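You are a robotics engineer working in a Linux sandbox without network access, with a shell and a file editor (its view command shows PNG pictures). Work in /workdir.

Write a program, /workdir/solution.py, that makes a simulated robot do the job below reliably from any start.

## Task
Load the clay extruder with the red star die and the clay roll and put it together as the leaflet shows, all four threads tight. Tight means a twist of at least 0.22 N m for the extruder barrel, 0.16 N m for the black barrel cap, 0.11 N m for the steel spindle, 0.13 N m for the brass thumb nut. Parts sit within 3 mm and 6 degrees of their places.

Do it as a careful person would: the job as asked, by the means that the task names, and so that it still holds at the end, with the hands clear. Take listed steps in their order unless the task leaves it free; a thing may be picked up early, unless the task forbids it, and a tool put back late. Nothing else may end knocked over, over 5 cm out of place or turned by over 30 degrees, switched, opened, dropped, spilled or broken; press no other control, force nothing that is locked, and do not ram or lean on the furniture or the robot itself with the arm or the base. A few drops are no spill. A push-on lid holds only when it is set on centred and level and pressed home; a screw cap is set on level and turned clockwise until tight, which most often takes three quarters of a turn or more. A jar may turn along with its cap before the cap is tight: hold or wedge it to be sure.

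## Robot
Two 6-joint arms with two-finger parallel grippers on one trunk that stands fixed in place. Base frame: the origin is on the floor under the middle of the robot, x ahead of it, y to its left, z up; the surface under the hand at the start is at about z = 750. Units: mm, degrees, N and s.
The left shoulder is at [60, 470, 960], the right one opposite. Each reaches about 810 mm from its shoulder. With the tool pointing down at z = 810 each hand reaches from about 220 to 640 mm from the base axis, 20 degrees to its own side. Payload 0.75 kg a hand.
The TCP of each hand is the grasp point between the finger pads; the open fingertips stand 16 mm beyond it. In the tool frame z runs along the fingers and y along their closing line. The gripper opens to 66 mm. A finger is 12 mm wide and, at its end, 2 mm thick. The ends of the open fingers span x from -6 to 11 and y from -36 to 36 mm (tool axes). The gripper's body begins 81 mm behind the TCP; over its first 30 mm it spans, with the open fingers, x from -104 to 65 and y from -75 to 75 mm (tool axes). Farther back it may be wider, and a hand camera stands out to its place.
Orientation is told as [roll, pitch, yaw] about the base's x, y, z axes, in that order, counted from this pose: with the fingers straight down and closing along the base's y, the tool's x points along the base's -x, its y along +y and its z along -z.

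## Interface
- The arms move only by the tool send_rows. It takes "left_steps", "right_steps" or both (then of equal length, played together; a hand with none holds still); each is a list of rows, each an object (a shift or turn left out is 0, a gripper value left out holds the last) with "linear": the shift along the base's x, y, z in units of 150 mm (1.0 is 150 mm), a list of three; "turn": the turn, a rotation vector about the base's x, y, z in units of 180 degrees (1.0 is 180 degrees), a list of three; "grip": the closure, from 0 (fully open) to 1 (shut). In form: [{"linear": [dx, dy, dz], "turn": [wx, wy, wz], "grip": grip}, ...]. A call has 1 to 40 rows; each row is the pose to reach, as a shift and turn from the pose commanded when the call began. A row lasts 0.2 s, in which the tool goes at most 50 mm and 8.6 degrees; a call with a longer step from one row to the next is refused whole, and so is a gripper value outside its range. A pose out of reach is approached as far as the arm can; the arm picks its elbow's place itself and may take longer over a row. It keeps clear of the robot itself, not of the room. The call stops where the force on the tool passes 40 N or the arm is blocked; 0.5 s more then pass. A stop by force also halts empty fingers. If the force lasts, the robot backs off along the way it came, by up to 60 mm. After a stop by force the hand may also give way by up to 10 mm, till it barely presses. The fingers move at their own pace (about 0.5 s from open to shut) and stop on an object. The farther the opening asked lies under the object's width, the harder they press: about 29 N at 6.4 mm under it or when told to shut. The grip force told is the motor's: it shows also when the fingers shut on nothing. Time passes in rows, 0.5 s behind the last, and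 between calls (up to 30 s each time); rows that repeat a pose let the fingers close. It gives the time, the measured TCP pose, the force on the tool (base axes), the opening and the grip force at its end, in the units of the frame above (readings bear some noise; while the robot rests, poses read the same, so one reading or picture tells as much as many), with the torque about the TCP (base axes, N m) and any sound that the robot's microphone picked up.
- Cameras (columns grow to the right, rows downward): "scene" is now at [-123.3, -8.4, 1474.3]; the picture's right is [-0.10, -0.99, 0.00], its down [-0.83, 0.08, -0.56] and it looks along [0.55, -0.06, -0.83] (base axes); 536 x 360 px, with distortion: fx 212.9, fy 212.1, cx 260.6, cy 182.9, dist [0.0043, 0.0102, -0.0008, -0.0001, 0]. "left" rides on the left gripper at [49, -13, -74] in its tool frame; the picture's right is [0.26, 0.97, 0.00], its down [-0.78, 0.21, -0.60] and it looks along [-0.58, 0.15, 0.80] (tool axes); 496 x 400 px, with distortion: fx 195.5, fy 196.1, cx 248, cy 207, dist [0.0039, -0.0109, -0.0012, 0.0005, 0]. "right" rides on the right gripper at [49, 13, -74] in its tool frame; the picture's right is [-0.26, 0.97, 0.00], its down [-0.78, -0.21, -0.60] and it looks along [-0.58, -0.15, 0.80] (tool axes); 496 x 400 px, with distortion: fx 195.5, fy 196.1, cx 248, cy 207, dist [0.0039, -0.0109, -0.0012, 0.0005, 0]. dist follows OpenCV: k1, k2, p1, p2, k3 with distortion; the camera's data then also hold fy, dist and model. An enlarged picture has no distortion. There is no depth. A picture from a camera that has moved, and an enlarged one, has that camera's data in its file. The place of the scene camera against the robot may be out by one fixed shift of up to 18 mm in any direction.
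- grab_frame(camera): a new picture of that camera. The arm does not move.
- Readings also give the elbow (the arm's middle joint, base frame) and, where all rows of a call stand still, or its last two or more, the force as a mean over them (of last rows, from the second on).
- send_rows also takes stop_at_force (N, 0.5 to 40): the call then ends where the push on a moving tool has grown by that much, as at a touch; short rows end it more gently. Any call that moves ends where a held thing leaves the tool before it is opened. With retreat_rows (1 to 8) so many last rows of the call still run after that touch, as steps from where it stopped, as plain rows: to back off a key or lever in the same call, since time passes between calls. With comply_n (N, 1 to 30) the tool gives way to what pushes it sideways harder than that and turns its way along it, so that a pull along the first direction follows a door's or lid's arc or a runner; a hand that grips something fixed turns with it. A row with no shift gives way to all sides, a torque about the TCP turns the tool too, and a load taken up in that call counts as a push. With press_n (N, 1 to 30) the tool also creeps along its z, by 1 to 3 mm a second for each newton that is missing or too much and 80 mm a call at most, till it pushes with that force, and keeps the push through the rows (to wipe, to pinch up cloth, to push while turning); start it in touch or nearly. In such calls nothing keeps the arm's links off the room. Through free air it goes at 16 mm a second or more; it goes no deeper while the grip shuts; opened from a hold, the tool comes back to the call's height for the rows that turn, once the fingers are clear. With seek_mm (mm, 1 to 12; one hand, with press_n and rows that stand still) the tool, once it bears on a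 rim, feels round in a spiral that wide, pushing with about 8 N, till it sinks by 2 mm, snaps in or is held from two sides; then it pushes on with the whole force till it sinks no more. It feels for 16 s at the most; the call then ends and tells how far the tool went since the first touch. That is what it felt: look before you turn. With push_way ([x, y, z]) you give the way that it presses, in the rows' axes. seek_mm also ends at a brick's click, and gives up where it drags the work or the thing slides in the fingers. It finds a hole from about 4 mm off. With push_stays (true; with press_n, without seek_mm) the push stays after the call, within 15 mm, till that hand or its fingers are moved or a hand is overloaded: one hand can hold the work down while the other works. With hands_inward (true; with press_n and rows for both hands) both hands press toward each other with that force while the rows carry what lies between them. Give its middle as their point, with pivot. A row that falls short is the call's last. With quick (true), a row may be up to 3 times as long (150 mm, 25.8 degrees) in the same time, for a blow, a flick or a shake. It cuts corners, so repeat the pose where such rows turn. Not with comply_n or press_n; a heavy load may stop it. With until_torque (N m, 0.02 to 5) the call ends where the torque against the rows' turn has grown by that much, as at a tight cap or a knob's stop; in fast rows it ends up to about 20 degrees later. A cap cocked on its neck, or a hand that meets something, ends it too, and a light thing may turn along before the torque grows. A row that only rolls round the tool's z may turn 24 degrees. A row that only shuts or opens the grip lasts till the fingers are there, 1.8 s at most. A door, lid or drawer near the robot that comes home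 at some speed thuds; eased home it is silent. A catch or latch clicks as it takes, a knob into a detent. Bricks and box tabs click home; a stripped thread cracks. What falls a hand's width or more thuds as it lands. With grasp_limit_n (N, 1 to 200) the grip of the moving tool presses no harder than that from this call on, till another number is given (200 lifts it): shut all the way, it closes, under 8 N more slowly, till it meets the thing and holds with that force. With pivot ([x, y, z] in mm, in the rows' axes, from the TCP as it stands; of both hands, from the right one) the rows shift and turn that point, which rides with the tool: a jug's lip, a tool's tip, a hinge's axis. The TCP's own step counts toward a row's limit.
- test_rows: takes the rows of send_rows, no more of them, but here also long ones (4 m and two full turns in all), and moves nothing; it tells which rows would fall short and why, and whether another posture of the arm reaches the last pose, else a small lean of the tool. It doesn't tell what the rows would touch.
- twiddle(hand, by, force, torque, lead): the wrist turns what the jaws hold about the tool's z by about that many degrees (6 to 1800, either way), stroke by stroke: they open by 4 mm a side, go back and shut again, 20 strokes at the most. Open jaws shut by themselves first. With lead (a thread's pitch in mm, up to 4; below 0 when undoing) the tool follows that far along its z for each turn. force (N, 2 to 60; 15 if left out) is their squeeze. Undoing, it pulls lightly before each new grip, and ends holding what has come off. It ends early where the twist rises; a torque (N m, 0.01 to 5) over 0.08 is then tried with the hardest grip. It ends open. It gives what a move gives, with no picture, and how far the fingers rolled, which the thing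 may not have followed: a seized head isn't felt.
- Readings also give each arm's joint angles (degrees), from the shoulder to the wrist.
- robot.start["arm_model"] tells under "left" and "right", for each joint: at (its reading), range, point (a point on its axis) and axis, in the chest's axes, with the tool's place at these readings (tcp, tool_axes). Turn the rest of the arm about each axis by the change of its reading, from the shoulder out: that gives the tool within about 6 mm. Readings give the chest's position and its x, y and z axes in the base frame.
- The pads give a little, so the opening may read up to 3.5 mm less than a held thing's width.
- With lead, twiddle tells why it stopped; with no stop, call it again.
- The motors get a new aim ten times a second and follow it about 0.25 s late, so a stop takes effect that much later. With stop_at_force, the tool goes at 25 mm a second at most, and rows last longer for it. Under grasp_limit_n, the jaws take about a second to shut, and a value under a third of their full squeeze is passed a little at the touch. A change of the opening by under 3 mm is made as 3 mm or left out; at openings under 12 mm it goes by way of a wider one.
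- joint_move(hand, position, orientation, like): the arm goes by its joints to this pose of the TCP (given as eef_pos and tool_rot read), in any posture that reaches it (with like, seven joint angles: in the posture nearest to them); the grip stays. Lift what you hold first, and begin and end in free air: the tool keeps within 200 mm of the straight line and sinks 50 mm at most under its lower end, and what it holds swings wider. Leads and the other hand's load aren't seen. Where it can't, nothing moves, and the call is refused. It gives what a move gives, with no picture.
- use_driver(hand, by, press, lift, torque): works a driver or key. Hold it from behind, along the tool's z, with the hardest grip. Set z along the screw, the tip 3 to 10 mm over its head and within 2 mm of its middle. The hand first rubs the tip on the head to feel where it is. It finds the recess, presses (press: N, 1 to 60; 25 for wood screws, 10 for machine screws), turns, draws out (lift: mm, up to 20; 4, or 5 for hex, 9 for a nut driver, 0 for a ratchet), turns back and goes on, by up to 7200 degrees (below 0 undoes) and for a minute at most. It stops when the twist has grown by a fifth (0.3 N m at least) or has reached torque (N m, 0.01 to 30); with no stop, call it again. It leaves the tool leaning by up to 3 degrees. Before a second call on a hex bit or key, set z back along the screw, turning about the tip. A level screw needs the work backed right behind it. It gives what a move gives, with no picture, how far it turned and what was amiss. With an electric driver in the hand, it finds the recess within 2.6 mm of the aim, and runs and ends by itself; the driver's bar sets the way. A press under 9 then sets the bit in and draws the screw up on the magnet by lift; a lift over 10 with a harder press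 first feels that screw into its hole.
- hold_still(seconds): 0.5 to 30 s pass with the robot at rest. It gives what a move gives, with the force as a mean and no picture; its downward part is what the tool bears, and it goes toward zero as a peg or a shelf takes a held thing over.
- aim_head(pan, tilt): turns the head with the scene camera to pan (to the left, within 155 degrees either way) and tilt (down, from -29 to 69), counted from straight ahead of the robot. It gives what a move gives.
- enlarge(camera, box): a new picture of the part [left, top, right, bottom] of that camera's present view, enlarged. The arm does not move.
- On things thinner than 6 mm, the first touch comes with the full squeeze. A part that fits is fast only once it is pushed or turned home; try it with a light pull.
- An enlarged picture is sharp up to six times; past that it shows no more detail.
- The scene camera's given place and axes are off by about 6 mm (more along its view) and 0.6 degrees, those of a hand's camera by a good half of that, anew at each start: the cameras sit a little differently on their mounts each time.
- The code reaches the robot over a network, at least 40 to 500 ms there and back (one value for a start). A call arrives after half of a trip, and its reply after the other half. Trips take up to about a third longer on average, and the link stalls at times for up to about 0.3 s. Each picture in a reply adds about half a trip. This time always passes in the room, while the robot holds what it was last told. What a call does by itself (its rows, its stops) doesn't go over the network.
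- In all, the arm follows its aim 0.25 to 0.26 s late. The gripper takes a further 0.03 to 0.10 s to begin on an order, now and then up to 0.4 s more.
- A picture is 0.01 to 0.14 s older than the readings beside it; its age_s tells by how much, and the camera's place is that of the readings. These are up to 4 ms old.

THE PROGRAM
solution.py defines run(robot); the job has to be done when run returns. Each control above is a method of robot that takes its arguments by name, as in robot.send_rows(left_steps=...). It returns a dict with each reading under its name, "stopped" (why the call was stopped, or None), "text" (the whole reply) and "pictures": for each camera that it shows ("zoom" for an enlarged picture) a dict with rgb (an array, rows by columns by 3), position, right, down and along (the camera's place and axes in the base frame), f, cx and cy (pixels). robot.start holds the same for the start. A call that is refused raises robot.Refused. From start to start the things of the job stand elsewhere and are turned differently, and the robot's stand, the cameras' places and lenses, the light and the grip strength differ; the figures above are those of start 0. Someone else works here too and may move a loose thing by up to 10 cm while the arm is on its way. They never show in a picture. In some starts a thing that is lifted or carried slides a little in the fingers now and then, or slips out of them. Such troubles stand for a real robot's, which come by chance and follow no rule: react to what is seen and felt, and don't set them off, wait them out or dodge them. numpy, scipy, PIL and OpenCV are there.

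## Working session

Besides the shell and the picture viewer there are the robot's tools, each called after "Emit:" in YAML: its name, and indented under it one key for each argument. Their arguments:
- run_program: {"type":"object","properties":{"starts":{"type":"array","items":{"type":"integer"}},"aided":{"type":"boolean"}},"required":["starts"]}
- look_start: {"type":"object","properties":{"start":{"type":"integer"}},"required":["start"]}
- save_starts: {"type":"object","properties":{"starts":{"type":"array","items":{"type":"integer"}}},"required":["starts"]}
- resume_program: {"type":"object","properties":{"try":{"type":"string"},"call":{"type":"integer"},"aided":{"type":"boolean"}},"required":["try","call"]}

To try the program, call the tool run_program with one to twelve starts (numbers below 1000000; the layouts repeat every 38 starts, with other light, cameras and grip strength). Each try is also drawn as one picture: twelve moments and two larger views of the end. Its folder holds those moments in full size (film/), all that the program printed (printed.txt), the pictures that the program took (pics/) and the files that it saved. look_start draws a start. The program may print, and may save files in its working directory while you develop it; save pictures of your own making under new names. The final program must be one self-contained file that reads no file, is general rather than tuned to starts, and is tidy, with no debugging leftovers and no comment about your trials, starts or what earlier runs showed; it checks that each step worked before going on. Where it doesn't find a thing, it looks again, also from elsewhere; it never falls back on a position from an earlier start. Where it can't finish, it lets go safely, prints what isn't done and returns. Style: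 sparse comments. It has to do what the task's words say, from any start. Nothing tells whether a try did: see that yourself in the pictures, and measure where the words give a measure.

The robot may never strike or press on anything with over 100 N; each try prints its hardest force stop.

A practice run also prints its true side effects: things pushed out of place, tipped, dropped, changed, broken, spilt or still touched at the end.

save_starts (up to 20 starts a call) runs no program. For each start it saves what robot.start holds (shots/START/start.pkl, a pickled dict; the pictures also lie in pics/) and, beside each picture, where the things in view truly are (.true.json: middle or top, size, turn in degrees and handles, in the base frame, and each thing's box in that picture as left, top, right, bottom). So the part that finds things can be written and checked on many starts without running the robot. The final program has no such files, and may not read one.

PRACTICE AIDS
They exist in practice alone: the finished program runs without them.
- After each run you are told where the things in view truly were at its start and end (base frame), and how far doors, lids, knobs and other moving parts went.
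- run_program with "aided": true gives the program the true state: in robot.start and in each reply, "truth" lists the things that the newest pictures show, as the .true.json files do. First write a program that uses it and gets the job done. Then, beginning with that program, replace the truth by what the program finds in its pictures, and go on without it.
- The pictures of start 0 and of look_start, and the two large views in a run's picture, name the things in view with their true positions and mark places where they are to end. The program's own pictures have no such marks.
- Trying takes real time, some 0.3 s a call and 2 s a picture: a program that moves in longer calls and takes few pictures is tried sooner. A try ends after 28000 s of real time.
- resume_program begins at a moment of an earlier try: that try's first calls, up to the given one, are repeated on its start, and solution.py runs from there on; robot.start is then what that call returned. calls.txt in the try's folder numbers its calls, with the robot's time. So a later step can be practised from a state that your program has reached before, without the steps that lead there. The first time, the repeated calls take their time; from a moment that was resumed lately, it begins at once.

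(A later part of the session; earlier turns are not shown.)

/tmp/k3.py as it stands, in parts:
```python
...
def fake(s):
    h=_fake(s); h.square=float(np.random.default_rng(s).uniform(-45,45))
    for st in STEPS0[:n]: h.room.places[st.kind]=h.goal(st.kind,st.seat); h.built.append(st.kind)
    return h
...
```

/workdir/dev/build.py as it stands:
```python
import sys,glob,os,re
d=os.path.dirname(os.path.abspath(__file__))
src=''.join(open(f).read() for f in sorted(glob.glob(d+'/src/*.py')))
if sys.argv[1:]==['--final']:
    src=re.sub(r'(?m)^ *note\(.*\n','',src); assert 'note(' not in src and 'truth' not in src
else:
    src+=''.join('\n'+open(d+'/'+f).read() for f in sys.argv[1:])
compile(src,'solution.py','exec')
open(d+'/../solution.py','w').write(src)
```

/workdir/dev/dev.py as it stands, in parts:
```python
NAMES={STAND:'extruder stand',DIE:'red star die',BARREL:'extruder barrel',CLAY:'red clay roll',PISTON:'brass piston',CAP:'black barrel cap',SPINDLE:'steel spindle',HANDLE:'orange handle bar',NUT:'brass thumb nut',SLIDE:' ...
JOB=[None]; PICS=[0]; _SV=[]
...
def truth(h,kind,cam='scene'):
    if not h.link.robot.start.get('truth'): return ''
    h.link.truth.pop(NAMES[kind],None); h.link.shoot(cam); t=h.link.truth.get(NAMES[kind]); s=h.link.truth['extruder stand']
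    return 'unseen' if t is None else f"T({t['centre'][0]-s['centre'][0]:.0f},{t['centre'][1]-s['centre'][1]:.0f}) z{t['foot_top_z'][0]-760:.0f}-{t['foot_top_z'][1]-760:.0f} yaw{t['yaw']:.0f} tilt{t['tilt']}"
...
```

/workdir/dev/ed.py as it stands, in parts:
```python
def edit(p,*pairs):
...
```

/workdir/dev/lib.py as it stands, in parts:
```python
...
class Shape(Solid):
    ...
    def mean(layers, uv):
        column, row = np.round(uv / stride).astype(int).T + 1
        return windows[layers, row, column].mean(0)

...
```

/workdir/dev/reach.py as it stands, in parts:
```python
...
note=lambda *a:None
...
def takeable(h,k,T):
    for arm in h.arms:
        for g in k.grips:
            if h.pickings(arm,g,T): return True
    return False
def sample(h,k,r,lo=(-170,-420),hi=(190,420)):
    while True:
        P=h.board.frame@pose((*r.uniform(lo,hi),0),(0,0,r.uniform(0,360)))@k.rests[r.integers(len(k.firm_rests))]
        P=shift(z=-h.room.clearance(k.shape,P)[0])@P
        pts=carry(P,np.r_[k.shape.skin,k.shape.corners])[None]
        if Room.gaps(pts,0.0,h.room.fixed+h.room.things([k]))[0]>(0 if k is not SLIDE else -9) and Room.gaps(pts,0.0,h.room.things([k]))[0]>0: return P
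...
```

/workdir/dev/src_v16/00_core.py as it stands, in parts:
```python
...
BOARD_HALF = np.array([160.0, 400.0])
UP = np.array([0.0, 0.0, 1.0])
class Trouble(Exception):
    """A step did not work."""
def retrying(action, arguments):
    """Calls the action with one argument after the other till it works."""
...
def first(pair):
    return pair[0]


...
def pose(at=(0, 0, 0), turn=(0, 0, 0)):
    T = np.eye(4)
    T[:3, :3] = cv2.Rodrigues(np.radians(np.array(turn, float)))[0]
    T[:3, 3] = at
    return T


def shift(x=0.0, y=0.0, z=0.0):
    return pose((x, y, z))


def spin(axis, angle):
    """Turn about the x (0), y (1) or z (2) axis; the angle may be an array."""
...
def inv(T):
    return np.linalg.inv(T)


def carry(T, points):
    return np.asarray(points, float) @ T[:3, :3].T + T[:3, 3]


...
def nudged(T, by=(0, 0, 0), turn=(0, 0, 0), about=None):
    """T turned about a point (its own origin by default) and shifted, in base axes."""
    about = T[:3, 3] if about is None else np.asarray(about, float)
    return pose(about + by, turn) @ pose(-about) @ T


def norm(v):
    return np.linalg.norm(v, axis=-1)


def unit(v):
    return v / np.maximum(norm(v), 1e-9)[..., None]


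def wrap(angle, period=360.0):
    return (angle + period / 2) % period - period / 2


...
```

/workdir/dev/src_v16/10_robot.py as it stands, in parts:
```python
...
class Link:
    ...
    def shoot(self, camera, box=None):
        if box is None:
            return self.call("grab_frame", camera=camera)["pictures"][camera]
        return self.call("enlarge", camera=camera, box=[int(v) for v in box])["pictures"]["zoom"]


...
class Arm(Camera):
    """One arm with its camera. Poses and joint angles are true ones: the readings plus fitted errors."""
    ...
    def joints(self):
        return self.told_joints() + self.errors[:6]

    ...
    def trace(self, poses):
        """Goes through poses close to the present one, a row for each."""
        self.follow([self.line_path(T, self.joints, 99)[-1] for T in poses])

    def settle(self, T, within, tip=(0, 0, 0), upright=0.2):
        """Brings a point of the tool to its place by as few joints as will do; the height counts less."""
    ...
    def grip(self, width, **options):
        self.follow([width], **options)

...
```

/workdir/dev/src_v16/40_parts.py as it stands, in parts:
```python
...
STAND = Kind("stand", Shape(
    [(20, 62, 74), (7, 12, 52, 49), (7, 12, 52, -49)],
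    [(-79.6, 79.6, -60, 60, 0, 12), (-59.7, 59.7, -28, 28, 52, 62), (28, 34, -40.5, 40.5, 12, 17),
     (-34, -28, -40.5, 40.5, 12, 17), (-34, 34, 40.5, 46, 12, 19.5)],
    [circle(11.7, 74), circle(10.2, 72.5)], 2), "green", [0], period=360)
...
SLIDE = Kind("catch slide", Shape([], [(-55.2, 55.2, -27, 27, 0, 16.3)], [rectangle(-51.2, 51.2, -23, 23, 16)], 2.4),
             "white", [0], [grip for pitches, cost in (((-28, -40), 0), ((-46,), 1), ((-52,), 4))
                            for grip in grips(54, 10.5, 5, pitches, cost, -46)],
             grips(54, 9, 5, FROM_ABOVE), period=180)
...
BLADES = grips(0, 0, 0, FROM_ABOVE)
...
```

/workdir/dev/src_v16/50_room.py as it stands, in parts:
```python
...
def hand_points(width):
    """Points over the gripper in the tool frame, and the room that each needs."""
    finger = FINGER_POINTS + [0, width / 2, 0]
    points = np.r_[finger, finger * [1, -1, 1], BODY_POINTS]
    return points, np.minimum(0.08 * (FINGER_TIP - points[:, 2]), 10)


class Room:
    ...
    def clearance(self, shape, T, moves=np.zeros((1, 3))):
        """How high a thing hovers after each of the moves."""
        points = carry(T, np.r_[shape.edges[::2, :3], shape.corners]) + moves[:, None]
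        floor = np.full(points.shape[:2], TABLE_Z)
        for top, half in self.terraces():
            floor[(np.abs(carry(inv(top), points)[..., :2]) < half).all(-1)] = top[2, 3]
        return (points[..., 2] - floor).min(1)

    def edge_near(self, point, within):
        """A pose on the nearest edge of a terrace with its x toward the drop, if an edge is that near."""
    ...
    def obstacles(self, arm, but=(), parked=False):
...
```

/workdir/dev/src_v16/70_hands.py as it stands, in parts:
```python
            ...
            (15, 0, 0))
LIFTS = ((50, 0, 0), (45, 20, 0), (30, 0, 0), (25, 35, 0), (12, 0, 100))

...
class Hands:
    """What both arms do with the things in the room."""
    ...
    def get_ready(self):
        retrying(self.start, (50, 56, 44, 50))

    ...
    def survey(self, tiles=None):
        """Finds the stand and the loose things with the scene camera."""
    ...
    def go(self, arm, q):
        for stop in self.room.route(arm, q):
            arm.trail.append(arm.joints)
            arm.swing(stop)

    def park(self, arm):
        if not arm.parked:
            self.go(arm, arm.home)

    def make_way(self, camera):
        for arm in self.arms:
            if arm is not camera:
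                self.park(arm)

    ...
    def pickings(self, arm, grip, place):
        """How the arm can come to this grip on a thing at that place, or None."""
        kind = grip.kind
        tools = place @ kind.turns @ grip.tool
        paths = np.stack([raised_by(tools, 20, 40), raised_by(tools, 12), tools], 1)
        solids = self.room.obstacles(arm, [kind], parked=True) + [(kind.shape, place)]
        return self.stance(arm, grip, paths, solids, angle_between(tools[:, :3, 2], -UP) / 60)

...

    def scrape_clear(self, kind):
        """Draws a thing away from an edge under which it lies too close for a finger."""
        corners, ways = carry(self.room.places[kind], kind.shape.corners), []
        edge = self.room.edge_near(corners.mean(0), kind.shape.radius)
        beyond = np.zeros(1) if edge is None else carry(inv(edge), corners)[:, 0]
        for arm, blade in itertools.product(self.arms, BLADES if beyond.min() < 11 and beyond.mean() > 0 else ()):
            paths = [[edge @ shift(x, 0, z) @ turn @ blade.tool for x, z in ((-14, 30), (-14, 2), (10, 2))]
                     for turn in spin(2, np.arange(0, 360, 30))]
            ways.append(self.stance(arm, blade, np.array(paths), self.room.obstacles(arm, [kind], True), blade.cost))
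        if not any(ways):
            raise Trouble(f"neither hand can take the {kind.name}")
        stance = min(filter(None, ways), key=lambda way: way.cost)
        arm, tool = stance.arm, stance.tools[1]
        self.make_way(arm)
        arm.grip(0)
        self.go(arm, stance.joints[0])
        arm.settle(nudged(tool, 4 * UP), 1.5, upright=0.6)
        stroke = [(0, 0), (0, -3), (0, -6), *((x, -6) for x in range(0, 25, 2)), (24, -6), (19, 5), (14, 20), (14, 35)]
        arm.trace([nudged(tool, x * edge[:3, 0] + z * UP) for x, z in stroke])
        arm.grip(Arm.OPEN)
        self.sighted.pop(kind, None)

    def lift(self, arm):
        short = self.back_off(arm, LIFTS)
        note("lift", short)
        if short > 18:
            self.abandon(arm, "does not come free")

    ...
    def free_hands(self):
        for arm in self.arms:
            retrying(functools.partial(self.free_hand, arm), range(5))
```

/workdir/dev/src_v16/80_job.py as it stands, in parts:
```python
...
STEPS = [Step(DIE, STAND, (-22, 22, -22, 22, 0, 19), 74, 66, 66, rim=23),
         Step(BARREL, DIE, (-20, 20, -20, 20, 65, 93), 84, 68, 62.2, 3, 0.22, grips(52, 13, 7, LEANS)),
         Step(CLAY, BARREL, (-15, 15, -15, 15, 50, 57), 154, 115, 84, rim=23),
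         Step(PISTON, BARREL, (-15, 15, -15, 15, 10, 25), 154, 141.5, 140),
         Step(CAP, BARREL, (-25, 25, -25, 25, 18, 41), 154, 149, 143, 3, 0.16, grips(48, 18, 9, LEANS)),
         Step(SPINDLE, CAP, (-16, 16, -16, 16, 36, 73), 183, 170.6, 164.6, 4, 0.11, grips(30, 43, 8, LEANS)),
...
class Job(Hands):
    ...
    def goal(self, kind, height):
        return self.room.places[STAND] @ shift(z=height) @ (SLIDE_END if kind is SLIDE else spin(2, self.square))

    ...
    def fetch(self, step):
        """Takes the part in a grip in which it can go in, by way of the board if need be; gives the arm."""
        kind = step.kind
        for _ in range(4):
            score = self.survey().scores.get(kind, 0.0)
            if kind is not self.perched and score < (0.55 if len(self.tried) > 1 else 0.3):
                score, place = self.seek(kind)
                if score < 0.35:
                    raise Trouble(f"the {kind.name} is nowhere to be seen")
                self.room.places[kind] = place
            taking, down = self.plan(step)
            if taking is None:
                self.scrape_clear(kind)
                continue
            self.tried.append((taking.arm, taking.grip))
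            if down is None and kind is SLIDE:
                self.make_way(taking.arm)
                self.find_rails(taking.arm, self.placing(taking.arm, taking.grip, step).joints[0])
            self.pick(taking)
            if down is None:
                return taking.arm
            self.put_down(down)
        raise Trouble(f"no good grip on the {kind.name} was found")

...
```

```bash
cd /workdir/dev; cp -r src src_v16b; python3 - <<'E'
from ed import edit
edit('70_hands.py',(('    def scrape_clear(self, kind):','    def lift(self, arm):'),'''    def scrapings(self, kind):
        """(stance, stroke) for shut fingers that slide off an edge behind a thing lying close under it."""
        corners = carry(self.room.places[kind], kind.shape.corners)
        edge = self.room.edge_near(corners.mean(0), kind.shape.radius)
        beyond = np.zeros(1) if edge is None else carry(inv(edge), corners)[:, 0]
        stroke = [(0, 0), (0, -3), (0, -6), *((x, -6) for x in range(0, 25, 2)), (24, -6), (19, 5), (14, 20), (14, 35)]
        for arm, blade in itertools.product(self.arms, BLADES if beyond.min() < 11 and beyond.mean() > 0 else ()):
            paths = np.stack([edge @ shift(x, 0, z) @ DIAL @ blade.tool for x, z in ((-14, 30), (-14, 2), (10, 2))], 1)
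            stance = self.stance(arm, blade, paths, self.room.obstacles(arm, [kind], True), blade.cost)
            if stance:
                yield stance, [x * edge[:3, 0] + z * UP for x, z in stroke]

    def open_lanes(self, kind):
        """Free moves along the ground that bring a thing to where it can be taken, the most promising first."""
        place, things, lanes = self.room.places[kind], self.room.fixed + self.room.things([kind]), []
        for length, way in itertools.product((35, 60, 90, 130), DIAL[:, :3, 0]):
            moves = np.linspace(0, length, 10)[:, None] * way
            gaps = self.room.gaps(carry(place, kind.shape.skin) + moves[:, None], 0.0, things, 60.0)
            heights = self.room.clearance(kind.shape, place, moves)
            x, y, _ = carry(inv(self.board.frame), carry(place, kind.shape.middle) + moves[-1])
            inside = x > 30 - BOARD_HALF[0] and abs(y) < BOARD_HALF[1] - 30
            if inside and gaps.min() > min(gaps[0], 0) - 1 and heights.min() > heights[0] - 5:
                lanes.append((length / 2 - gaps[-1], moves[-1]))
        for _, move in sorted(lanes, key=first):
            if any(self.pickings(arm, grip, pose(move) @ place) for arm in self.arms for grip in kind.grips):
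                yield move

    def rakings(self, kind, move):
        """(stance, stroke) for shut fingers that make this move from behind a thing, or from within the slide."""
        place, way, points = self.room.places[kind], unit(move), hand_points(0)[0]
        middle, corners = carry(place, kind.shape.middle), carry(place, kind.shape.corners)
        extent = ((middle - corners) @ way).max()
        for arm, blade in itertools.product(self.arms, BLADES):
            tools, slack = pose(np.r_[middle[:2], corners[:, 2].min() + 5]) @ DIAL @ blade.tool, 15.0
            if kind is SLIDE:
                tools, slack = shift(z=3) @ tools, extent
            else:
                tools = np.concatenate([pose(-(extent + gap) * way) @ tools for gap in (10, 17, 25)])
                tools = tools[self.room.gaps(np.array([carry(T, points) for T in tools]), 4.0, [(kind.shape, place)]) > 0]
            end = move + (slack - 5) * way
            paths = np.stack([pose(by) @ tools for by in (30 * UP, 0 * UP, end / 3, end / 1.5, end, end + 30 * UP)], 1)
            stance = self.stance(arm, blade, paths, self.room.obstacles(arm, [kind], True), blade.cost)
            if stance:
                stroke = np.linspace(0, 1, int(norm(end) / 5))[:, None] * end
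                yield stance, [*stroke, end, end - 8 * way + 10 * UP, end - 8 * way + 35 * UP]

    def shove(self, kind):
        """Pushes a thing that no grip can take into the open."""
        choices = itertools.chain([self.scrapings(kind)], (self.rakings(kind, move) for move in self.open_lanes(kind)))
        ways = next(filter(None, map(list, choices)), None)
        if ways is None:
            raise Trouble(f"neither hand can take the {kind.name}")
        stance, stroke = min(ways, key=lambda way: way[0].cost)
        note("shove", kind, stance.arm.name, stance.grip.pitch, stance.cost, stroke[-3])
        arm, tool = stance.arm, stance.tools[1]
        self.make_way(arm)
        arm.grip(0)
        self.go(arm, stance.joints[0])
        arm.settle(nudged(tool, 4 * UP), 1.5, upright=0.6)
        arm.trace([nudged(tool, move) for move in stroke])
        arm.grip(Arm.OPEN)
        self.sighted.pop(kind, None)

'''))
edit('80_job.py',('self.scrape_clear(kind)','self.shove(kind)'))
edit('70_hands.py',('LIFTS = (','DIAL = spin(2, np.arange(0, 360, 30))\nLIFTS = ('))
E
cat > rake.py <<'E'
exec(open('/workdir/dev/reach.py').read().split("if __name__=='__main__'")[0])
for k in eval(sys.argv[1]):
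    res=[]
    for s in range(20):
        h=fake(s); r=np.random.default_rng(s)
        for st in STEPS:
            if st.kind is k: break
            h.built.append(st.kind); h.room.places[st.kind]=h.goal(st.kind,st.seat)
        for n in range(int(sys.argv[2])):
            P=sample(h,k,r); h.room.places[k]=P
            if takeable(h,k,P): continue
            t0=time.time(); loc=carry(inv(h.board.frame),carry(P,k.shape.middle)); rel=(carry(P,k.shape.middle)-h.room.places[STAND][:3,3])[:2]
            sc=list(h.scrapings(k)); got=None; nl=0
            if not sc:
                for m in h.open_lanes(k):
                    nl+=1; w=list(h.rakings(k,m))
                    if w: got=(m,min(w,key=lambda w:w[0].cost)[0]); break
            res.append('S' if sc else 'R' if got else 'n' if nl else 'x')
            if os.environ.get('V'): print(k.name,s,loc.round(),rel.round(),res[-1],nl,got and (got[0].round(),got[1].arm.name,got[1].grip.pitch,round(got[1].cost,1)),f'{time.time()-t0:.0f}s',flush=True)
    print(k.name,''.join(sorted(res)),flush=True)
E
cat dv.py | head -12; (V=1 timeout 550 python3 rake.py "[SLIDE]" 40 > /tmp/r1.txt 2>&1 &) ; V=1 timeout 550 python3 rake.py "[NUT]" 40 > /tmp/r2.txt 2>&1; sleep 5; cat /tmp/r1.txt /tmp/r2.txt
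```

```text
import os
os.makedirs('/tmp/dv',exist_ok=True); _cwd=os.getcwd(); os.chdir('/tmp/dv')
exec(''.join(open(f).read() for f in sorted(__import__('glob').glob('/workdir/dev/src/*.py')))); exec(open('/workdir/dev/hooks.py').read()); os.chdir(_cwd)
import sys; sys.path.insert(0,"/workdir/dev")
from mont import mont
catch slide 0 [172. -34.   8.] [112. -34.] S 0 None 0s
catch slide 3 [162.  53.   8.] [102.  53.] S 0 None 0s
catch slide 3 [  83. -161.    8.] [  23. -161.] R 1 (array([-35.,   0.,   0.]), 'right', -28, np.float64(2.4)) 0s
catch slide 4 [169. 139.   8.] [109. 139.] S 0 None 0s
catch slide 4 [ 175. -126.    8.] [ 115. -126.] S 0 None 0s
catch slide 4 [  62. -109.    8.] [   2. -109.] S 0 None 0s
catch slide 5 [ 139. -137.    8.] [  79. -137.] R 1 (array([-52., -30.,   0.]), 'right', -28, np.float64(2.3)) 1s
catch slide 5 [ 127. -226.    8.] [  67. -226.] x 0 None 0s
catch slide 6 [ 108. -130.    8.] [  48. -130.] R 1 (array([-18., -30.,   0.]), 'right', -15, np.float64(1.5)) 0s
catch slide 6 [167. -58.   8.] [107. -58.] S 0 None 0s
catch slide 7 [164.  44.   8.] [118. 121.] S 0 None 0s
catch slide 8 [ 186. -320.    8.] [ 126. -320.] S 0 None 0s
catch slide 8 [  88. -152.    8.] [  28. -152.] R 1 (array([-30., -18.,   0.]), 'right', -28, np.float64(2.4)) 0s
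catch slide 9 [ 153. -142.    8.] [  93. -142.] R 1 (array([-18., -30.,   0.]), 'right', -40, np.float64(4.9)) 0s
catch slide 10 [-130.  277.    8.] [-190.  277.] R 1 (array([ 18., -30.,   0.]), 'left', 0, np.float64(0.9)) 0s
catch slide 11 [ 190. -299.   -2.] [181.  20.] S 0 None 0s
catch slide 13 [ 185. -180.    8.] [ 111. -252.] S 0 None 0s
catch slide 13 [175. 134.  20.] [101.  62.] S 0 None 0s
catch slide 13 [ 160. -105.    8.] [  86. -177.] S 0 None 0s
catch slide 15 [150. -93.   8.] [ 90. -93.] n 1 None 1s
catch slide 15 [ 159. -123.    8.] [  99. -123.] n 6 None 0s
catch slide 15 [155. 156.   8.] [ 95. 156.] R 1 (array([-78.,  45.,   0.]), 'left', -15, np.float64(1.6)) 0s
catch slide 16 [137. 141.   8.] [ 77. 141.] R 1 (array([-78.,  45.,   0.]), 'left', -28, np.float64(4.2)) 1s
catch slide 16 [  99. -163.    8.] [  39. -163.] R 1 (array([-113.,  -65.,    0.]), 'right', -28, np.float64(2.9)) 0s
catch slide 17 [156. -52.   8.] [ 96. -52.] n 5 None 1s
catch slide 18 [169. 363.   8.] [109. 363.] S 0 None 0s
catch slide 18 [ 185. -308.    8.] [ 125. -308.] S 0 None 0s
catch slide 18 [ 188. -410.    8.] [ 128. -410.] S 0 None 0s
catch slide RRRRRRRRRSSSSSSSSSSSSSSSnnnx
thumb nut 1 [142. 111.  13.] [ 82. 111.] R 2 (array([30., 52.,  0.]), 'left', -28, np.float64(10.9)) 1s
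thumb nut 2 [181.  88.   3.] [121.  88.] n 4 None 1s
thumb nut 3 [177. 175.  -4.] [117. 175.] R 1 (array([  0., 130.,   0.]), 'left', -28, np.float64(2.6)) 1s
thumb nut 4 [170.  10.   6.] [110.  10.] n 10 None 4s
thumb nut 4 [165.  -7.   6.] [105.  -7.] n 11 None 3s
thumb nut 4 [-84.   5.  13.] [-144.    5.] R 8 (array([30., 17.,  0.]), 'left', 0, np.float64(1.9)) 10s
thumb nut 4 [167.  75.  13.] [107.  75.] S 0 None 0s
thumb nut 5 [172. -84.   3.] [112. -84.] n 2 None 1s
thumb nut 5 [135. -83.   6.] [ 75. -83.] n 17 None 3s
thumb nut 5 [150. -16.   6.] [ 90. -16.] n 6 None 1s
thumb nut 5 [ 149. -126.   13.] [  89. -126.] R 4 (array([ 30., -18.,   0.]), 'right', -40, np.float64(3.0)) 2s
thumb nut 6 [136. -57.   6.] [ 76. -57.] n 10 None 3s
thumb nut 6 [ 181. -293.   -4.] [ 121. -293.] R 2 (array([ -0., -35.,   0.]), 'right', -15, np.float64(1.6)) 1s
thumb nut 7 [ 124. -101.   13.] [ 81. -25.] n 14 None 5s
thumb nut 7 [145. -27.  13.] [101.  49.] R 4 (array([30., 52.,  0.]), 'left', -40, np.float64(8.8)) 1s
thumb nut 8 [143. -91.   6.] [ 83. -91.] n 18 None 4s
thumb nut 9 [184. 239.  -4.] [124. 239.] R 1 (array([ 0., 60.,  0.]), 'left', -28, np.float64(2.2)) 1s
thumb nut 9 [173.   1.   6.] [113.   1.] n 6 None 1s
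thumb nut 10 [ 174. -246.    3.] [ 114. -246.] S 0 None 0s
thumb nut 11 [189. -34.  -4.] [175. 285.] x 0 None 1s
thumb nut 12 [153.   0.   6.] [ 93. -38.] n 7 None 1s
thumb nut 13 [175. 134.  -4.] [101.  62.] n 8 None 3s
thumb nut 13 [176. 175.  -4.] [102. 103.] R 1 (array([ 0., 60.,  0.]), 'left', -15, np.float64(2.6)) 1s
thumb nut 14 [151.  43.  13.] [91. 43.] R 4 (array([ 30., -18.,   0.]), 'left', -40, np.float64(7.5)) 2s
thumb nut 14 [182. 218.  -4.] [122. 218.] R 1 (array([ 0., 60.,  0.]), 'left', 15, np.float64(2.1)) 0s
thumb nut 14 [-100.  -73.   13.] [-160.  -73.] R 1 (array([ -0., -60.,   0.]), 'right', 0, np.float64(1.3)) 1s
thumb nut 14 [142.  56.   6.] [82. 56.] R 1 (array([ 18., -30.,   0.]), 'left', -28, np.float64(10.3)) 0s
thumb nut 15 [134.  46.   6.] [74. 46.] n 9 None 4s
thumb nut 15 [157. -27.  13.] [ 97. -27.] n 3 None 1s
thumb nut 15 [174. 338.  -4.] [114. 338.] S 0 None 0s
thumb nut 15 [171. -48.   6.] [111. -48.] n 7 None 1s
thumb nut 16 [170. -95.   6.] [110. -95.] n 15 None 1s
thumb nut 16 [ 125. -147.   13.] [  65. -147.] R 9 (array([  65., -113.,    0.]), 'right', -40, np.float64(4.9)) 3s
thumb nut 17 [146. -92.  13.] [ 86. -92.] R 5 (array([ 30., -18.,   0.]), 'right', -40, np.float64(8.5)) 2s
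thumb nut 17 [175.  19.  -4.] [115.  19.] n 3 None 1s
thumb nut 18 [179.  54.  -4.] [119.  54.] n 2 None 0s
thumb nut 19 [181. 271.   3.] [121. 271.] R 1 (array([ 0., 35.,  0.]), 'left', -28, np.float64(2.2)) 1s
thumb nut 19 [159.  10.   6.] [99. 10.] n 6 None 1s
thumb nut RRRRRRRRRRRRRRRSSSnnnnnnnnnnnnnnnnnnnx
```

```bash
cd /workdir/dev; python3 - <<'E'
from ed import edit
edit('70_hands.py',(('    def scrapings(self, kind):','    def lift(self, arm):'),'''    def open_lanes(self, kind):
        """Free moves along the ground that bring a thing to where it can be taken, the most promising first."""
        place, things, lanes = self.room.places[kind], self.room.fixed + self.room.things([kind]), []
        for length, way in itertools.product((35, 60, 90, 130), DIAL[:, :3, 0]):
            moves = np.linspace(0, length, 10)[:, None] * way
            gaps = self.room.gaps(carry(place, kind.shape.skin) + moves[:, None], 0.0, things, 60.0)
            heights = self.room.clearance(kind.shape, place, moves)
            x, y, _ = carry(inv(self.board.frame), carry(place, kind.shape.middle) + moves[-1])
            inside = x > 30 - BOARD_HALF[0] and abs(y) < BOARD_HALF[1] - 30
            if inside and gaps.min() > min(gaps[0], 0) - 1 and heights.min() > heights[0] - 5:
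                lanes.append((length / 2 - gaps[-1], moves[-1]))
        for _, move in sorted(lanes, key=first):
            if any(self.pickings(arm, grip, pose(move) @ place) for arm in self.arms for grip in kind.grips):
                yield move

    def rakings(self, kind, move):
        """(stance, stroke) for shut fingers that make this move from behind a thing, or from within the slide."""
        place, way, hand = self.room.places[kind], unit(move), hand_points(0)[0]
        middle, corners = carry(place, kind.shape.middle), carry(place, kind.shape.corners)
        extent = ((middle - corners) @ way).max()
        end = move + (min(extent, 45) - 8 if kind is SLIDE else 12) * way
        stroke = [*np.linspace(0 * end, end, int(norm(end) / 5)), end, end - 8 * way + 10 * UP, end - 8 * way + 35 * UP]
        for arm, blade in itertools.product(self.arms, BLADES):
            tools = pose(np.r_[middle[:2], corners[:, 2].min() + (8 if kind is SLIDE else 5)]) @ DIAL @ blade.tool
            if kind is not SLIDE:
                tools = np.concatenate([pose(-(extent + gap) * way) @ tools for gap in (10, 17, 25)])
                tools = tools[[self.room.gaps(carry(T, hand), 4.0, [(kind.shape, place)]) > 0 for T in tools]]
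            paths = np.stack([pose(by) @ tools for by in (30 * UP, 0 * UP, end / 3, end / 1.5, end, stroke[-1])], 1)
            yield self.stance(arm, blade, paths, self.room.obstacles(arm, [kind], True), blade.cost), stroke

    def scrapings(self, kind):
        """(stance, stroke) for shut fingers that slide off an edge behind a thing lying close under it."""
        corners = carry(self.room.places[kind], kind.shape.corners)
        edge = self.room.edge_near(corners.mean(0), kind.shape.radius)
        beyond, _, height = (np.zeros((1, 3)) if edge is None else carry(inv(edge), corners)).T
        if beyond.min() < 11 and beyond.mean() > 0 and height.min() < -5:
            stroke = [x * edge[:3, 0] + z * UP for x, z in SCRAPE]
            spots = np.array([edge @ shift(x, 0, z) for x, z in ((-14, 30), (-14, 2), (10, 2))])
            for arm, blade in itertools.product(self.arms, BLADES):
                paths = spots @ DIAL[:, None] @ blade.tool
                yield self.stance(arm, blade, paths, self.room.obstacles(arm, [kind], True), blade.cost), stroke

    def shove(self, kind):
        """Pushes a thing that no grip can take into the open."""
        for ways in itertools.chain((self.rakings(kind, move) for move in self.open_lanes(kind)), [self.scrapings(kind)]):
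            ways = [(stance.cost, stance, stroke) for stance, stroke in ways if stance]
            if ways:
                break
        else:
            raise Trouble(f"neither hand can take the {kind.name}")
        _, stance, stroke = min(ways, key=first)
        note("shove", kind, stance.arm.name, stance.grip.pitch, stance.cost, stroke[-3], stance.tools[1][:3, 2], stance.tools[1][:3, 1])
        arm, tool = stance.arm, stance.tools[1]
        self.make_way(arm)
        arm.grip(0)
        self.go(arm, stance.joints[0])
        arm.settle(nudged(tool, 4 * UP), 1.5, upright=0.6)
        arm.trace([nudged(tool, move) for move in stroke])
        arm.grip(Arm.OPEN)
        self.sighted.pop(kind, None)

'''),('LIFTS = (','SCRAPE = (0, 0), (0, -3), (0, -6), *((x, -6) for x in range(0, 25, 2)), (24, -6), (19, 5), (14, 20), (14, 35)\nLIFTS = ('))
E
cat > rake.py <<'E'
exec(open('/workdir/dev/reach.py').read().split("if __name__=='__main__'")[0])
for k in eval(sys.argv[1]):
    res=[]
    for s in range(20):
        h=fake(s); r=np.random.default_rng(s)
        for st in STEPS:
            if st.kind is k: break
            h.built.append(st.kind); h.room.places[st.kind]=h.goal(st.kind,st.seat)
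        for n in range(int(sys.argv[2])):
            P=sample(h,k,r); h.room.places[k]=P
            if takeable(h,k,P): continue
            t0=time.time(); loc=carry(inv(h.board.frame),carry(P,k.shape.middle)); rel=(carry(P,k.shape.middle)-h.room.places[STAND][:3,3])[:2]
            got=None; nl=0
            for m in h.open_lanes(k):
                nl+=1; w=[x for x in h.rakings(k,m) if x[0]]
                if w: got=(m,min(w,key=lambda w:w[0].cost)[0]); break
            sc=not got and [x for x in h.scrapings(k) if x[0]]
            res.append('S' if sc else 'R' if got else 'n' if nl else 'x')
            if os.environ.get('V'): print(k.name[-5:],s,loc.round(),rel.round(),res[-1],nl,*(() if not got else (got[0].round()[:2],got[1].arm.name,got[1].grip.pitch,round(float(got[1].cost),1),got[1].tools[1][:3,2].round(1))),f'{time.time()-t0:.0f}s',flush=True)
    print(k.name,''.join(sorted(res)),flush=True)
E
(V=1 timeout 550 python3 rake.py "[SLIDE]" 40 > /tmp/r1.txt 2>&1; timeout 400 python3 rake.py "[HANDLE,BARREL]" 40 >> /tmp/r1.txt 2>&1 ) & timeout 550 python3 rake.py "[DIE,CLAY,CAP,SPINDLE]" 40 > /tmp/r2.txt 2>&1; wait; cat /tmp/r1.txt /tmp/r2.txt
```

```text
slide 0 [172. -34.   8.] [112. -34.] x 0 1s
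slide 3 [162.  53.   8.] [102.  53.] R 1 [ 0. 60.] left -15 1.7 [ 0.1 -0.2 -1. ] 1s
slide 3 [  83. -161.    8.] [  23. -161.] R 1 [-35.   0.] right -28 2.4 [ 0.2  0.4 -0.9] 0s
slide 4 [169. 139.   8.] [109. 139.] R 1 [-45.  78.] left -15 1.5 [ 0.2 -0.1 -1. ] 1s
slide 4 [ 175. -126.    8.] [ 115. -126.] R 1 [-17.  30.] right -40 3.3 [ 0.3  0.6 -0.8] 1s
slide 4 [  62. -109.    8.] [   2. -109.] R 1 [-30. -52.] right 15 2.0 [ 0.   0.3 -1. ] 1s
slide 5 [ 139. -137.    8.] [  79. -137.] R 1 [-52. -30.] right -28 2.3 [ 0.4  0.2 -0.9] 1s
slide 5 [ 127. -226.    8.] [  67. -226.] x 0 0s
slide 6 [ 108. -130.    8.] [  48. -130.] R 1 [-18. -30.] right -15 1.5 [ 0.2  0.1 -1. ] 1s
slide 6 [167. -58.   8.] [107. -58.] x 0 1s
slide 7 [164.  44.   8.] [118. 121.] R 1 [-45.  78.] left -28 2.5 [ 0.4 -0.2 -0.9] 0s
slide 8 [ 186. -320.    8.] [ 126. -320.] R 1 [ -0. -35.] right -28 2.2 [ 0.4  0.2 -0.9] 0s
slide 8 [  88. -152.    8.] [  28. -152.] R 1 [-30. -18.] right -28 2.4 [ 0.4  0.2 -0.9] 0s
slide 9 [ 153. -142.    8.] [  93. -142.] R 1 [-18. -30.] right -40 4.8 [ 0.6  0.3 -0.8] 0s
slide 10 [-130.  277.    8.] [-190.  277.] R 1 [ 18. -30.] left 0 0.9 [ 0. -0. -1.] 0s
slide 11 [ 190. -299.   -2.] [181.  20.] R 1 [ 18. -30.] right -15 1.8 [ 0.1  0.2 -1. ] 0s
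slide 13 [ 185. -180.    8.] [ 111. -252.] R 1 [-78.  45.] right -28 2.3 [ 0.4  0.2 -0.9] 0s
slide 13 [175. 134.  20.] [101.  62.] R 1 [-17.  30.] left -28 2.4 [ 0.2 -0.4 -0.9] 1s
slide 13 [ 160. -105.    8.] [  86. -177.] R 1 [-35.   0.] right -28 2.2 [ 0.4  0.2 -0.9] 0s
slide 15 [150. -93.   8.] [ 90. -93.] n 1 1s
slide 15 [ 159. -123.    8.] [  99. -123.] n 6 1s
slide 15 [155. 156.   8.] [ 95. 156.] R 1 [-78.  45.] left -15 1.6 [ 0.2 -0.1 -1. ] 0s
slide 16 [137. 141.   8.] [ 77. 141.] R 1 [-78.  45.] left -28 4.2 [ 0.4 -0.2 -0.9] 1s
slide 16 [  99. -163.    8.] [  39. -163.] R 1 [-113.  -65.] right -28 2.8 [ 0.4  0.2 -0.9] 0s
slide 17 [156. -52.   8.] [ 96. -52.] n 5 1s
slide 18 [169. 363.   8.] [109. 363.] R 1 [-35.   0.] left -15 1.5 [ 0.3  0.  -1. ] 0s
slide 18 [ 185. -308.    8.] [ 125. -308.] R 1 [ -0. -60.] right -15 1.6 [ 0.3  0.  -1. ] 0s
slide 18 [ 188. -410.    8.] [ 128. -410.] R 1 [-30.  52.] right -15 1.5 [ 0.3  0.  -1. ] 0s
catch slide RRRRRRRRRRRRRRRRRRRRRRnnnxxx
handle bar RRRRRRRRRRRRRRRRRRRRRRRRRRRSSSnnnnnnnnx
barrel RRnnnnnnn
red star die RRRRRRRRRnnnnnnnnnnnnnnnnnnnnnnxx
clay roll RRRRRRRSSSSSnnnnnnnnnnxxx
barrel cap RRRRSnnnnnnnnnnn
spindle SSnnnnnnn
```

```bash
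cd /workdir/dev; python3 - <<'E'
from ed import edit
edit('70_hands.py',('''        arm.grip(Arm.OPEN)
        self.sighted.pop(kind, None)
''','''        self.sighted.pop(kind, None)
        self.park(arm)
        arm.grip(Arm.OPEN)
'''))
E
cat > t23.py <<'E'
def _takeable(h,k,T): return any(h.pickings(a,g,T) for a in h.arms for g in k.grips)
_shove=Hands.shove
def _sh(self,kind):
    b=truth(self,kind); _shove(self,kind); note('SHOVED',kind,b,'->',truth(self,kind))
Hands.shove=_sh
def strand(h,k):
    """Pushes the thing to where no grip can take it."""
    place,things=h.room.places[k],h.room.fixed+h.room.things([k]); found=[]
    for length in range(30,330,15):
        for way in spin(2,np.arange(0,360,10))[:,:3,0]:
            moves=np.linspace(0,length,25)[:,None]*way
            x,y,_=carry(inv(h.board.frame),carry(place,k.shape.middle)+moves[-1])
            if not(90<x<150 and abs(y)<260): continue
            if h.room.gaps(carry(place,k.shape.skin)+moves[:,None],0.,things).min()<3: continue
            end=pose(moves[-1])@place
            if _takeable(h,k,end): continue
            if not any(s for s,_ in h.rakings(k,moves[-1])): continue
            h.room.places[k]=end
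            back=any(any(s for s,_ in h.rakings(k,m)) for m in itertools.islice(h.open_lanes(k),6))
            h.room.places[k]=place
            if back:
                h.open_lanes=lambda kind:[moves[-1]]
                try: h.shove(k)
                finally: del h.open_lanes
                return True
    return False
def run(robot):
    h=JOB[0]=Job(robot); h.get_ready()
    for n in (8,6,7,0,4,2):
        step=STEPS[n]; k=step.kind; h.tried=[]; h.survey()
        try:
            if k not in h.room.places or not strand(h,k): note('NOSTRAND',k); continue
            def get(again):
                if again: h.free_hands()
                return h.fetch(step)
            arm=retrying(get,range(3)); note('GOT',k)
        except Trouble as t: note('FAILED',k,t)
        h.free_hands()
E
python3 build.py hooks.py dev.py t23.py
```

```text
(no output)
```

Emit:
run_program:
  starts: [39,41,44,46,47,54]
  aided: true

```text
start 39: the program ran to its end; ended at 156 s after 134 calls; force stops 0; side effects: none; picture: runs/070_start39/film.png
truly, at the start (base frame, mm): extruder stand middle [550.0, -20.0, 797.0], turned -90.0 degrees; red star die middle [319.0, 232.0, 760.0], turned 125.0 degrees; red clay roll middle [408.0, 84.0, 788.0], turned -77.0 degrees; brass piston middle [580.0, 257.0, 772.0], turned 107.0 degrees; orange handle bar middle [521.0, -329.0, 766.0], turned -85.0 degrees; white catch slide middle [576.0, 136.0, 768.0], turned 50.0 degrees; extruder barrel middle [470.0, 309.0, 783.0], turned -14.0 degrees; black barrel cap middle [499.0, -164.0, 780.0], turned 7.0 degrees; steel spindle middle [604.0, -314.0, 775.0], turned 105.0 degrees; brass thumb nut middle [336.0, -131.0, 766.0], turned 54.0 degrees; blue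 round die middle [395.0, 140.0, 769.0], turned -90.0 degrees; extruder ware board middle [490.0, -20.0, 763.0], turned -90.0 degrees; yellow square die middle [395.0, 290.0, 769.0], turned -90.0 degrees
truly, at the end (base frame, mm): extruder stand middle [550.0, -20.0, 797.0], turned -90.0 degrees; red star die middle [319.0, 232.0, 760.0], turned 125.0 degrees; red clay roll middle [408.0, 84.0, 788.0], turned -77.0 degrees; brass piston middle [580.0, 257.0, 772.0], turned 107.0 degrees; orange handle bar middle [521.0, -329.0, 766.0], turned -85.0 degrees; white catch slide middle [576.0, 136.0, 768.0], turned 50.0 degrees; extruder barrel middle [470.0, 309.0, 783.0], turned -14.0 degrees; black barrel cap middle [499.0, -164.0, 780.0], turned 7.0 degrees; steel spindle middle [604.0, -314.0, 775.0], turned 105.0 degrees; brass thumb nut middle [336.0, -131.0, 766.0], turned 54.0 degrees; yellow square die middle [395.0, 290.0, 769.0], turned -90.0 degrees; blue round die middle [395.0, 140.0, 769.0], turned -90.0 degrees

start 41: the program ran to its end; ended at 144 s after 134 calls; force stops 0; side effects: none; picture: runs/070_start41/film.png
truly, at the start (base frame, mm): extruder stand middle [500.0, 130.0, 797.0], turned -90.0 degrees; red star die middle [559.0, 427.0, 769.0], turned -148.0 degrees; red clay roll middle [554.0, 364.0, 788.0], turned -116.0 degrees; brass piston middle [356.0, 366.0, 772.0], turned -43.0 degrees; orange handle bar middle [491.0, -115.0, 766.0], turned -93.0 degrees; white catch slide middle [361.0, 194.0, 768.0], turned 153.0 degrees; extruder barrel middle [537.0, 256.0, 783.0], turned -128.0 degrees; black barrel cap middle [284.0, 39.0, 780.0], turned -122.0 degrees; steel spindle middle [424.0,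 -179.0, 775.0], turned 121.0 degrees; brass thumb nut middle [461.0, 5.0, 766.0], turned 81.0 degrees; extruder ware board middle [440.0, 130.0, 763.0], turned -90.0 degrees; yellow square die middle [345.0, 440.0, 769.0], turned -90.0 degrees; blue round die middle [345.0, 290.0, 769.0], turned -90.0 degrees
truly, at the end (base frame, mm): extruder stand middle [500.0, 130.0, 797.0], turned -90.0 degrees; red star die middle [559.0, 427.0, 769.0], turned -148.0 degrees; red clay roll middle [554.0, 364.0, 788.0], turned -116.0 degrees; brass piston middle [356.0, 366.0, 772.0], turned -43.0 degrees; orange handle bar middle [491.0, -115.0, 766.0], turned -93.0 degrees; white catch slide middle [361.0, 194.0, 768.0], turned 153.0 degrees; extruder barrel middle [537.0, 256.0, 783.0], turned -128.0 degrees; black barrel cap middle [284.0, 39.0, 780.0], turned -122.0 degrees; steel spindle middle [424.0, -179.0, 775.0], turned 121.0 degrees; brass thumb nut middle [461.0, 5.0, 766.0], turned 81.0 degrees; yellow square die middle [345.0, 440.0, 769.0], turned -90.0 degrees; blue round die middle [345.0, 290.0, 769.0], turned -90.0 degrees

start 44: the program ran to its end; ended at 136 s after 134 calls; force stops 0; side effects: none; picture: runs/070_start44/film.png
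truly, at the start (base frame, mm): extruder stand middle [500.0, 30.0, 797.0], turned -90.0 degrees; red star die middle [555.0, 256.0, 769.0], turned 133.0 degrees; red clay roll middle [527.0, 339.0, 788.0], turned 54.0 degrees; brass piston middle [425.0, 150.0, 772.0], turned 0.0 degrees; orange handle bar middle [365.0, -136.0, 766.0], turned 69.0 degrees; white catch slide middle [323.0, 93.0, 768.0], turned 59.0 degrees; extruder barrel middle [506.0, 156.0, 783.0], turned 6.0 degrees; black barrel cap middle [564.0, -93.0, 780.0], turned -175.0 degrees; steel spindle middle [298.0, -268.0, 775.0], turned -19.0 degrees; brass thumb nut middle [598.0, -231.0, 766.0], turned -148.0 degrees; blue round die middle [345.0, 190.0, 769.0], turned -90.0 degrees; extruder ware board middle [440.0, 30.0, 763.0], turned -90.0 degrees; yellow square die middle [345.0, 340.0, 769.0], turned -90.0 degrees; extruder leaflet middle [711.0, 33.0, 883.0], turned -91.0 degrees
truly, at the end (base frame, mm): extruder stand middle [500.0, 30.0, 797.0], turned -90.0 degrees; red star die middle [555.0, 256.0, 769.0], turned 133.0 degrees; red clay roll middle [527.0, 339.0, 788.0], turned 54.0 degrees; brass piston middle [425.0, 150.0, 772.0], turned 0.0 degrees; orange handle bar middle [365.0, -136.0, 766.0], turned 69.0 degrees; white catch slide middle [323.0, 93.0, 768.0], turned 59.0 degrees; extruder barrel middle [506.0, 156.0, 783.0], turned 6.0 degrees; black barrel cap middle [564.0, -93.0, 780.0], turned -175.0 degrees; steel spindle middle [298.0, -268.0, 775.0], turned -19.0 degrees; brass thumb nut middle [598.0, -231.0, 766.0], turned -148.0 degrees; yellow square die middle [345.0, 340.0, 769.0], turned -90.0 degrees; blue round die middle [345.0, 190.0, 769.0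], turned -90.0 degrees

start 46: the program ran to its end; ended at 151 s after 134 calls; force stops 0; side effects: none; picture: runs/070_start46/film.png
truly, at the start (base frame, mm): extruder stand middle [550.0, 80.0, 797.0], turned -90.0 degrees; red star die middle [482.0, 272.0, 769.0], turned 27.0 degrees; red clay roll middle [473.0, 375.0, 788.0], turned -66.0 degrees; brass piston middle [553.0, 249.0, 772.0], turned -123.0 degrees; orange handle bar middle [475.0, -254.0, 766.0], turned -146.0 degrees; white catch slide middle [456.0, -133.0, 768.0], turned -78.0 degrees; extruder barrel middle [552.0, 416.0, 783.0], turned 71.0 degrees; black barrel cap middle [317.0, -186.0, 777.0], turned 119.0 degrees; steel spindle middle [556.0, -48.0, 775.0], turned 46.0 degrees; brass thumb nut middle [320.0, -94.0, 762.0], turned -53.0 degrees; blue round die middle [395.0, 240.0, 769.0], turned -90.0 degrees; yellow square die middle [395.0, 390.0, 769.0], turned -90.0 degrees; extruder ware board middle [490.0, 80.0, 763.0], turned -90.0 degrees
truly, at the end (base frame, mm): extruder stand middle [550.0, 80.0, 797.0], turned -90.0 degrees; red star die middle [482.0, 272.0, 769.0], turned 27.0 degrees; red clay roll middle [473.0, 375.0, 788.0], turned -66.0 degrees; brass piston middle [553.0, 249.0, 772.0], turned -123.0 degrees; orange handle bar middle [475.0, -254.0, 766.0], turned -146.0 degrees; white catch slide middle [456.0, -133.0, 768.0], turned -78.0 degrees; extruder barrel middle [552.0, 416.0, 783.0], turned 71.0 degrees; black barrel cap middle [317.0, -186.0, 777.0], turned 119.0 degrees; steel spindle middle [556.0, -48.0, 775.0], turned 46.0 degrees; brass thumb nut middle [320.0, -94.0, 762.0], turned -53.0 degrees; yellow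 square die middle [395.0, 390.0, 769.0], turned -90.0 degrees; blue round die middle [395.0, 240.0, 769.0], turned -90.0 degrees

start 47: the program ran to its end; ended at 160 s after 134 calls; force stops 0; side effects: none; picture: runs/070_start47/film.png
truly, at the start (base frame, mm): extruder stand middle [550.0, 80.0, 797.0], turned -90.0 degrees; red star die middle [463.0, 338.0, 769.0], turned 107.0 degrees; red clay roll middle [588.0, -58.0, 788.0], turned -47.0 degrees; brass piston middle [360.0, 329.0, 772.0], turned -102.0 degrees; orange handle bar middle [614.0, -276.0, 766.0], turned 54.0 degrees; white catch slide middle [376.0, 4.0, 768.0], turned 115.0 degrees; extruder barrel middle [479.0, 422.0, 783.0], turned -34.0 degrees; black barrel cap middle [338.0, -198.0, 780.0], turned -152.0 degrees; steel spindle middle [526.0, -151.0, 775.0], turned -37.0 degrees; brass thumb nut middle [468.0, -208.0, 766.0], turned 8.0 degrees; blue round die middle [395.0, 240.0, 769.0], turned -90.0 degrees; extruder ware board middle [490.0, 80.0, 763.0], turned -90.0 degrees; yellow square die middle [395.0, 390.0, 769.0], turned -90.0 degrees
truly, at the end (base frame, mm): extruder stand middle [550.0, 80.0, 797.0], turned -90.0 degrees; red star die middle [463.0, 338.0, 769.0], turned 107.0 degrees; red clay roll middle [588.0, -58.0, 788.0], turned -47.0 degrees; brass piston middle [360.0, 329.0, 772.0], turned -102.0 degrees; orange handle bar middle [614.0, -276.0, 766.0], turned 54.0 degrees; white catch slide middle [376.0, 4.0, 768.0], turned 115.0 degrees; extruder barrel middle [479.0, 422.0, 783.0], turned -34.0 degrees; black barrel cap middle [338.0, -198.0, 780.0], turned -152.0 degrees; steel spindle middle [526.0, -151.0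, 775.0], turned -37.0 degrees; brass thumb nut middle [468.0, -208.0, 766.0], turned 8.0 degrees; yellow square die middle [395.0, 390.0, 769.0], turned -90.0 degrees; blue round die middle [395.0, 240.0, 769.0], turned -90.0 degrees

start 54: the program ran to its end; ended at 155 s after 134 calls; force stops 0; side effects: none; picture: runs/070_start54/film.png
truly, at the start (base frame, mm): extruder stand middle [600.0, 30.0, 797.0], turned -90.0 degrees; red star die middle [365.0, 252.0, 760.0], turned 138.0 degrees; red clay roll middle [501.0, 336.0, 788.0], turned 102.0 degrees; brass piston middle [649.0, 194.0, 772.0], turned -16.0 degrees; orange handle bar middle [412.0, -206.0, 766.0], turned 163.0 degrees; white catch slide middle [460.0, 84.0, 768.0], turned -22.0 degrees; extruder barrel middle [610.0, 253.0, 783.0], turned -90.0 degrees; black barrel cap middle [514.0, -106.0, 780.0], turned -69.0 degrees; steel spindle middle [726.0, -267.0, 765.0], turned 105.0 degrees; brass thumb nut middle [368.0, -2.0, 762.0], turned -91.0 degrees; extruder ware board middle [540.0, 30.0, 763.0], turned -90.0 degrees; blue round die middle [445.0, 190.0, 769.0], turned -90.0 degrees; yellow square die middle [445.0, 340.0, 769.0], turned -90.0 degrees
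truly, at the end (base frame, mm): extruder stand middle [600.0, 30.0, 797.0], turned -90.0 degrees; red star die middle [365.0, 252.0, 760.0], turned 138.0 degrees; red clay roll middle [501.0, 336.0, 788.0], turned 102.0 degrees; brass piston middle [649.0, 194.0, 772.0], turned -16.0 degrees; orange handle bar middle [412.0, -206.0, 766.0], turned 163.0 degrees; white catch slide middle [460.0, 84.0, 768.0], turned -22.0 degrees; extruder barrel middle [610.0, 253.0, 783.0], turned -90.0 degrees; black barrel cap middle [514.0, -106.0, 780.0], turned -69.0 degrees; steel spindle middle [726.0, -267.0, 765.0], turned 105.0 degrees; brass thumb nut middle [368.0, -2.0, 762.0], turned -91.0 degrees; yellow square die middle [445.0, 340.0, 769.0], turned -90.0 degrees; blue round die middle [445.0, 190.0, 769.0], turned -90.0 degrees
```

```bash
cd /workdir/dev; cat > t24.py <<'E'
_shove=Hands.shove
def _mid(h,k):
    h.link.truth.pop(NAMES[k],None); h.link.shoot('scene'); t=h.link.truth.get(NAMES[k])
    return (np.full(3,np.nan),0,0) if t is None else (np.array(t['centre']),t['yaw'],t['tilt'])
def _sh(self,kind):
    b=_mid(self,kind); _shove(self,kind); a=_mid(self,kind); note('SHOVED',kind,a[0]-b[0],'yaw',wrap(a[1]-b[1],180),'tilt',b[2],a[2])
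Hands.shove=_sh
def run(robot):
    h=JOB[0]=Job(robot); h.get_ready(); r=np.random.default_rng(int(h.board.frame[0,3]*10)); every=list(BLADES)
    for n in (8,8,6,7,0,4,2,3,1,5):
        k=STEPS[n].kind; h.survey()
        if k not in h.room.places: continue
        lanes=[m for m in itertools.islice(h.open_lanes(k),14) if norm(m)<95 and m[0]<20]
        r.shuffle(lanes); h.open_lanes=lambda kind:lanes; pitch=r.choice([-15,-28,-28,-40,-40,-52])
        BLADES[:]=[b for b in every if b.pitch==pitch]
        try: h.shove(k)
        except Trouble as t: note('FAILED',k,t); h.free_hands()
        del h.open_lanes
E
python3 build.py hooks.py dev.py t24.py
```

```text
(no output)
```

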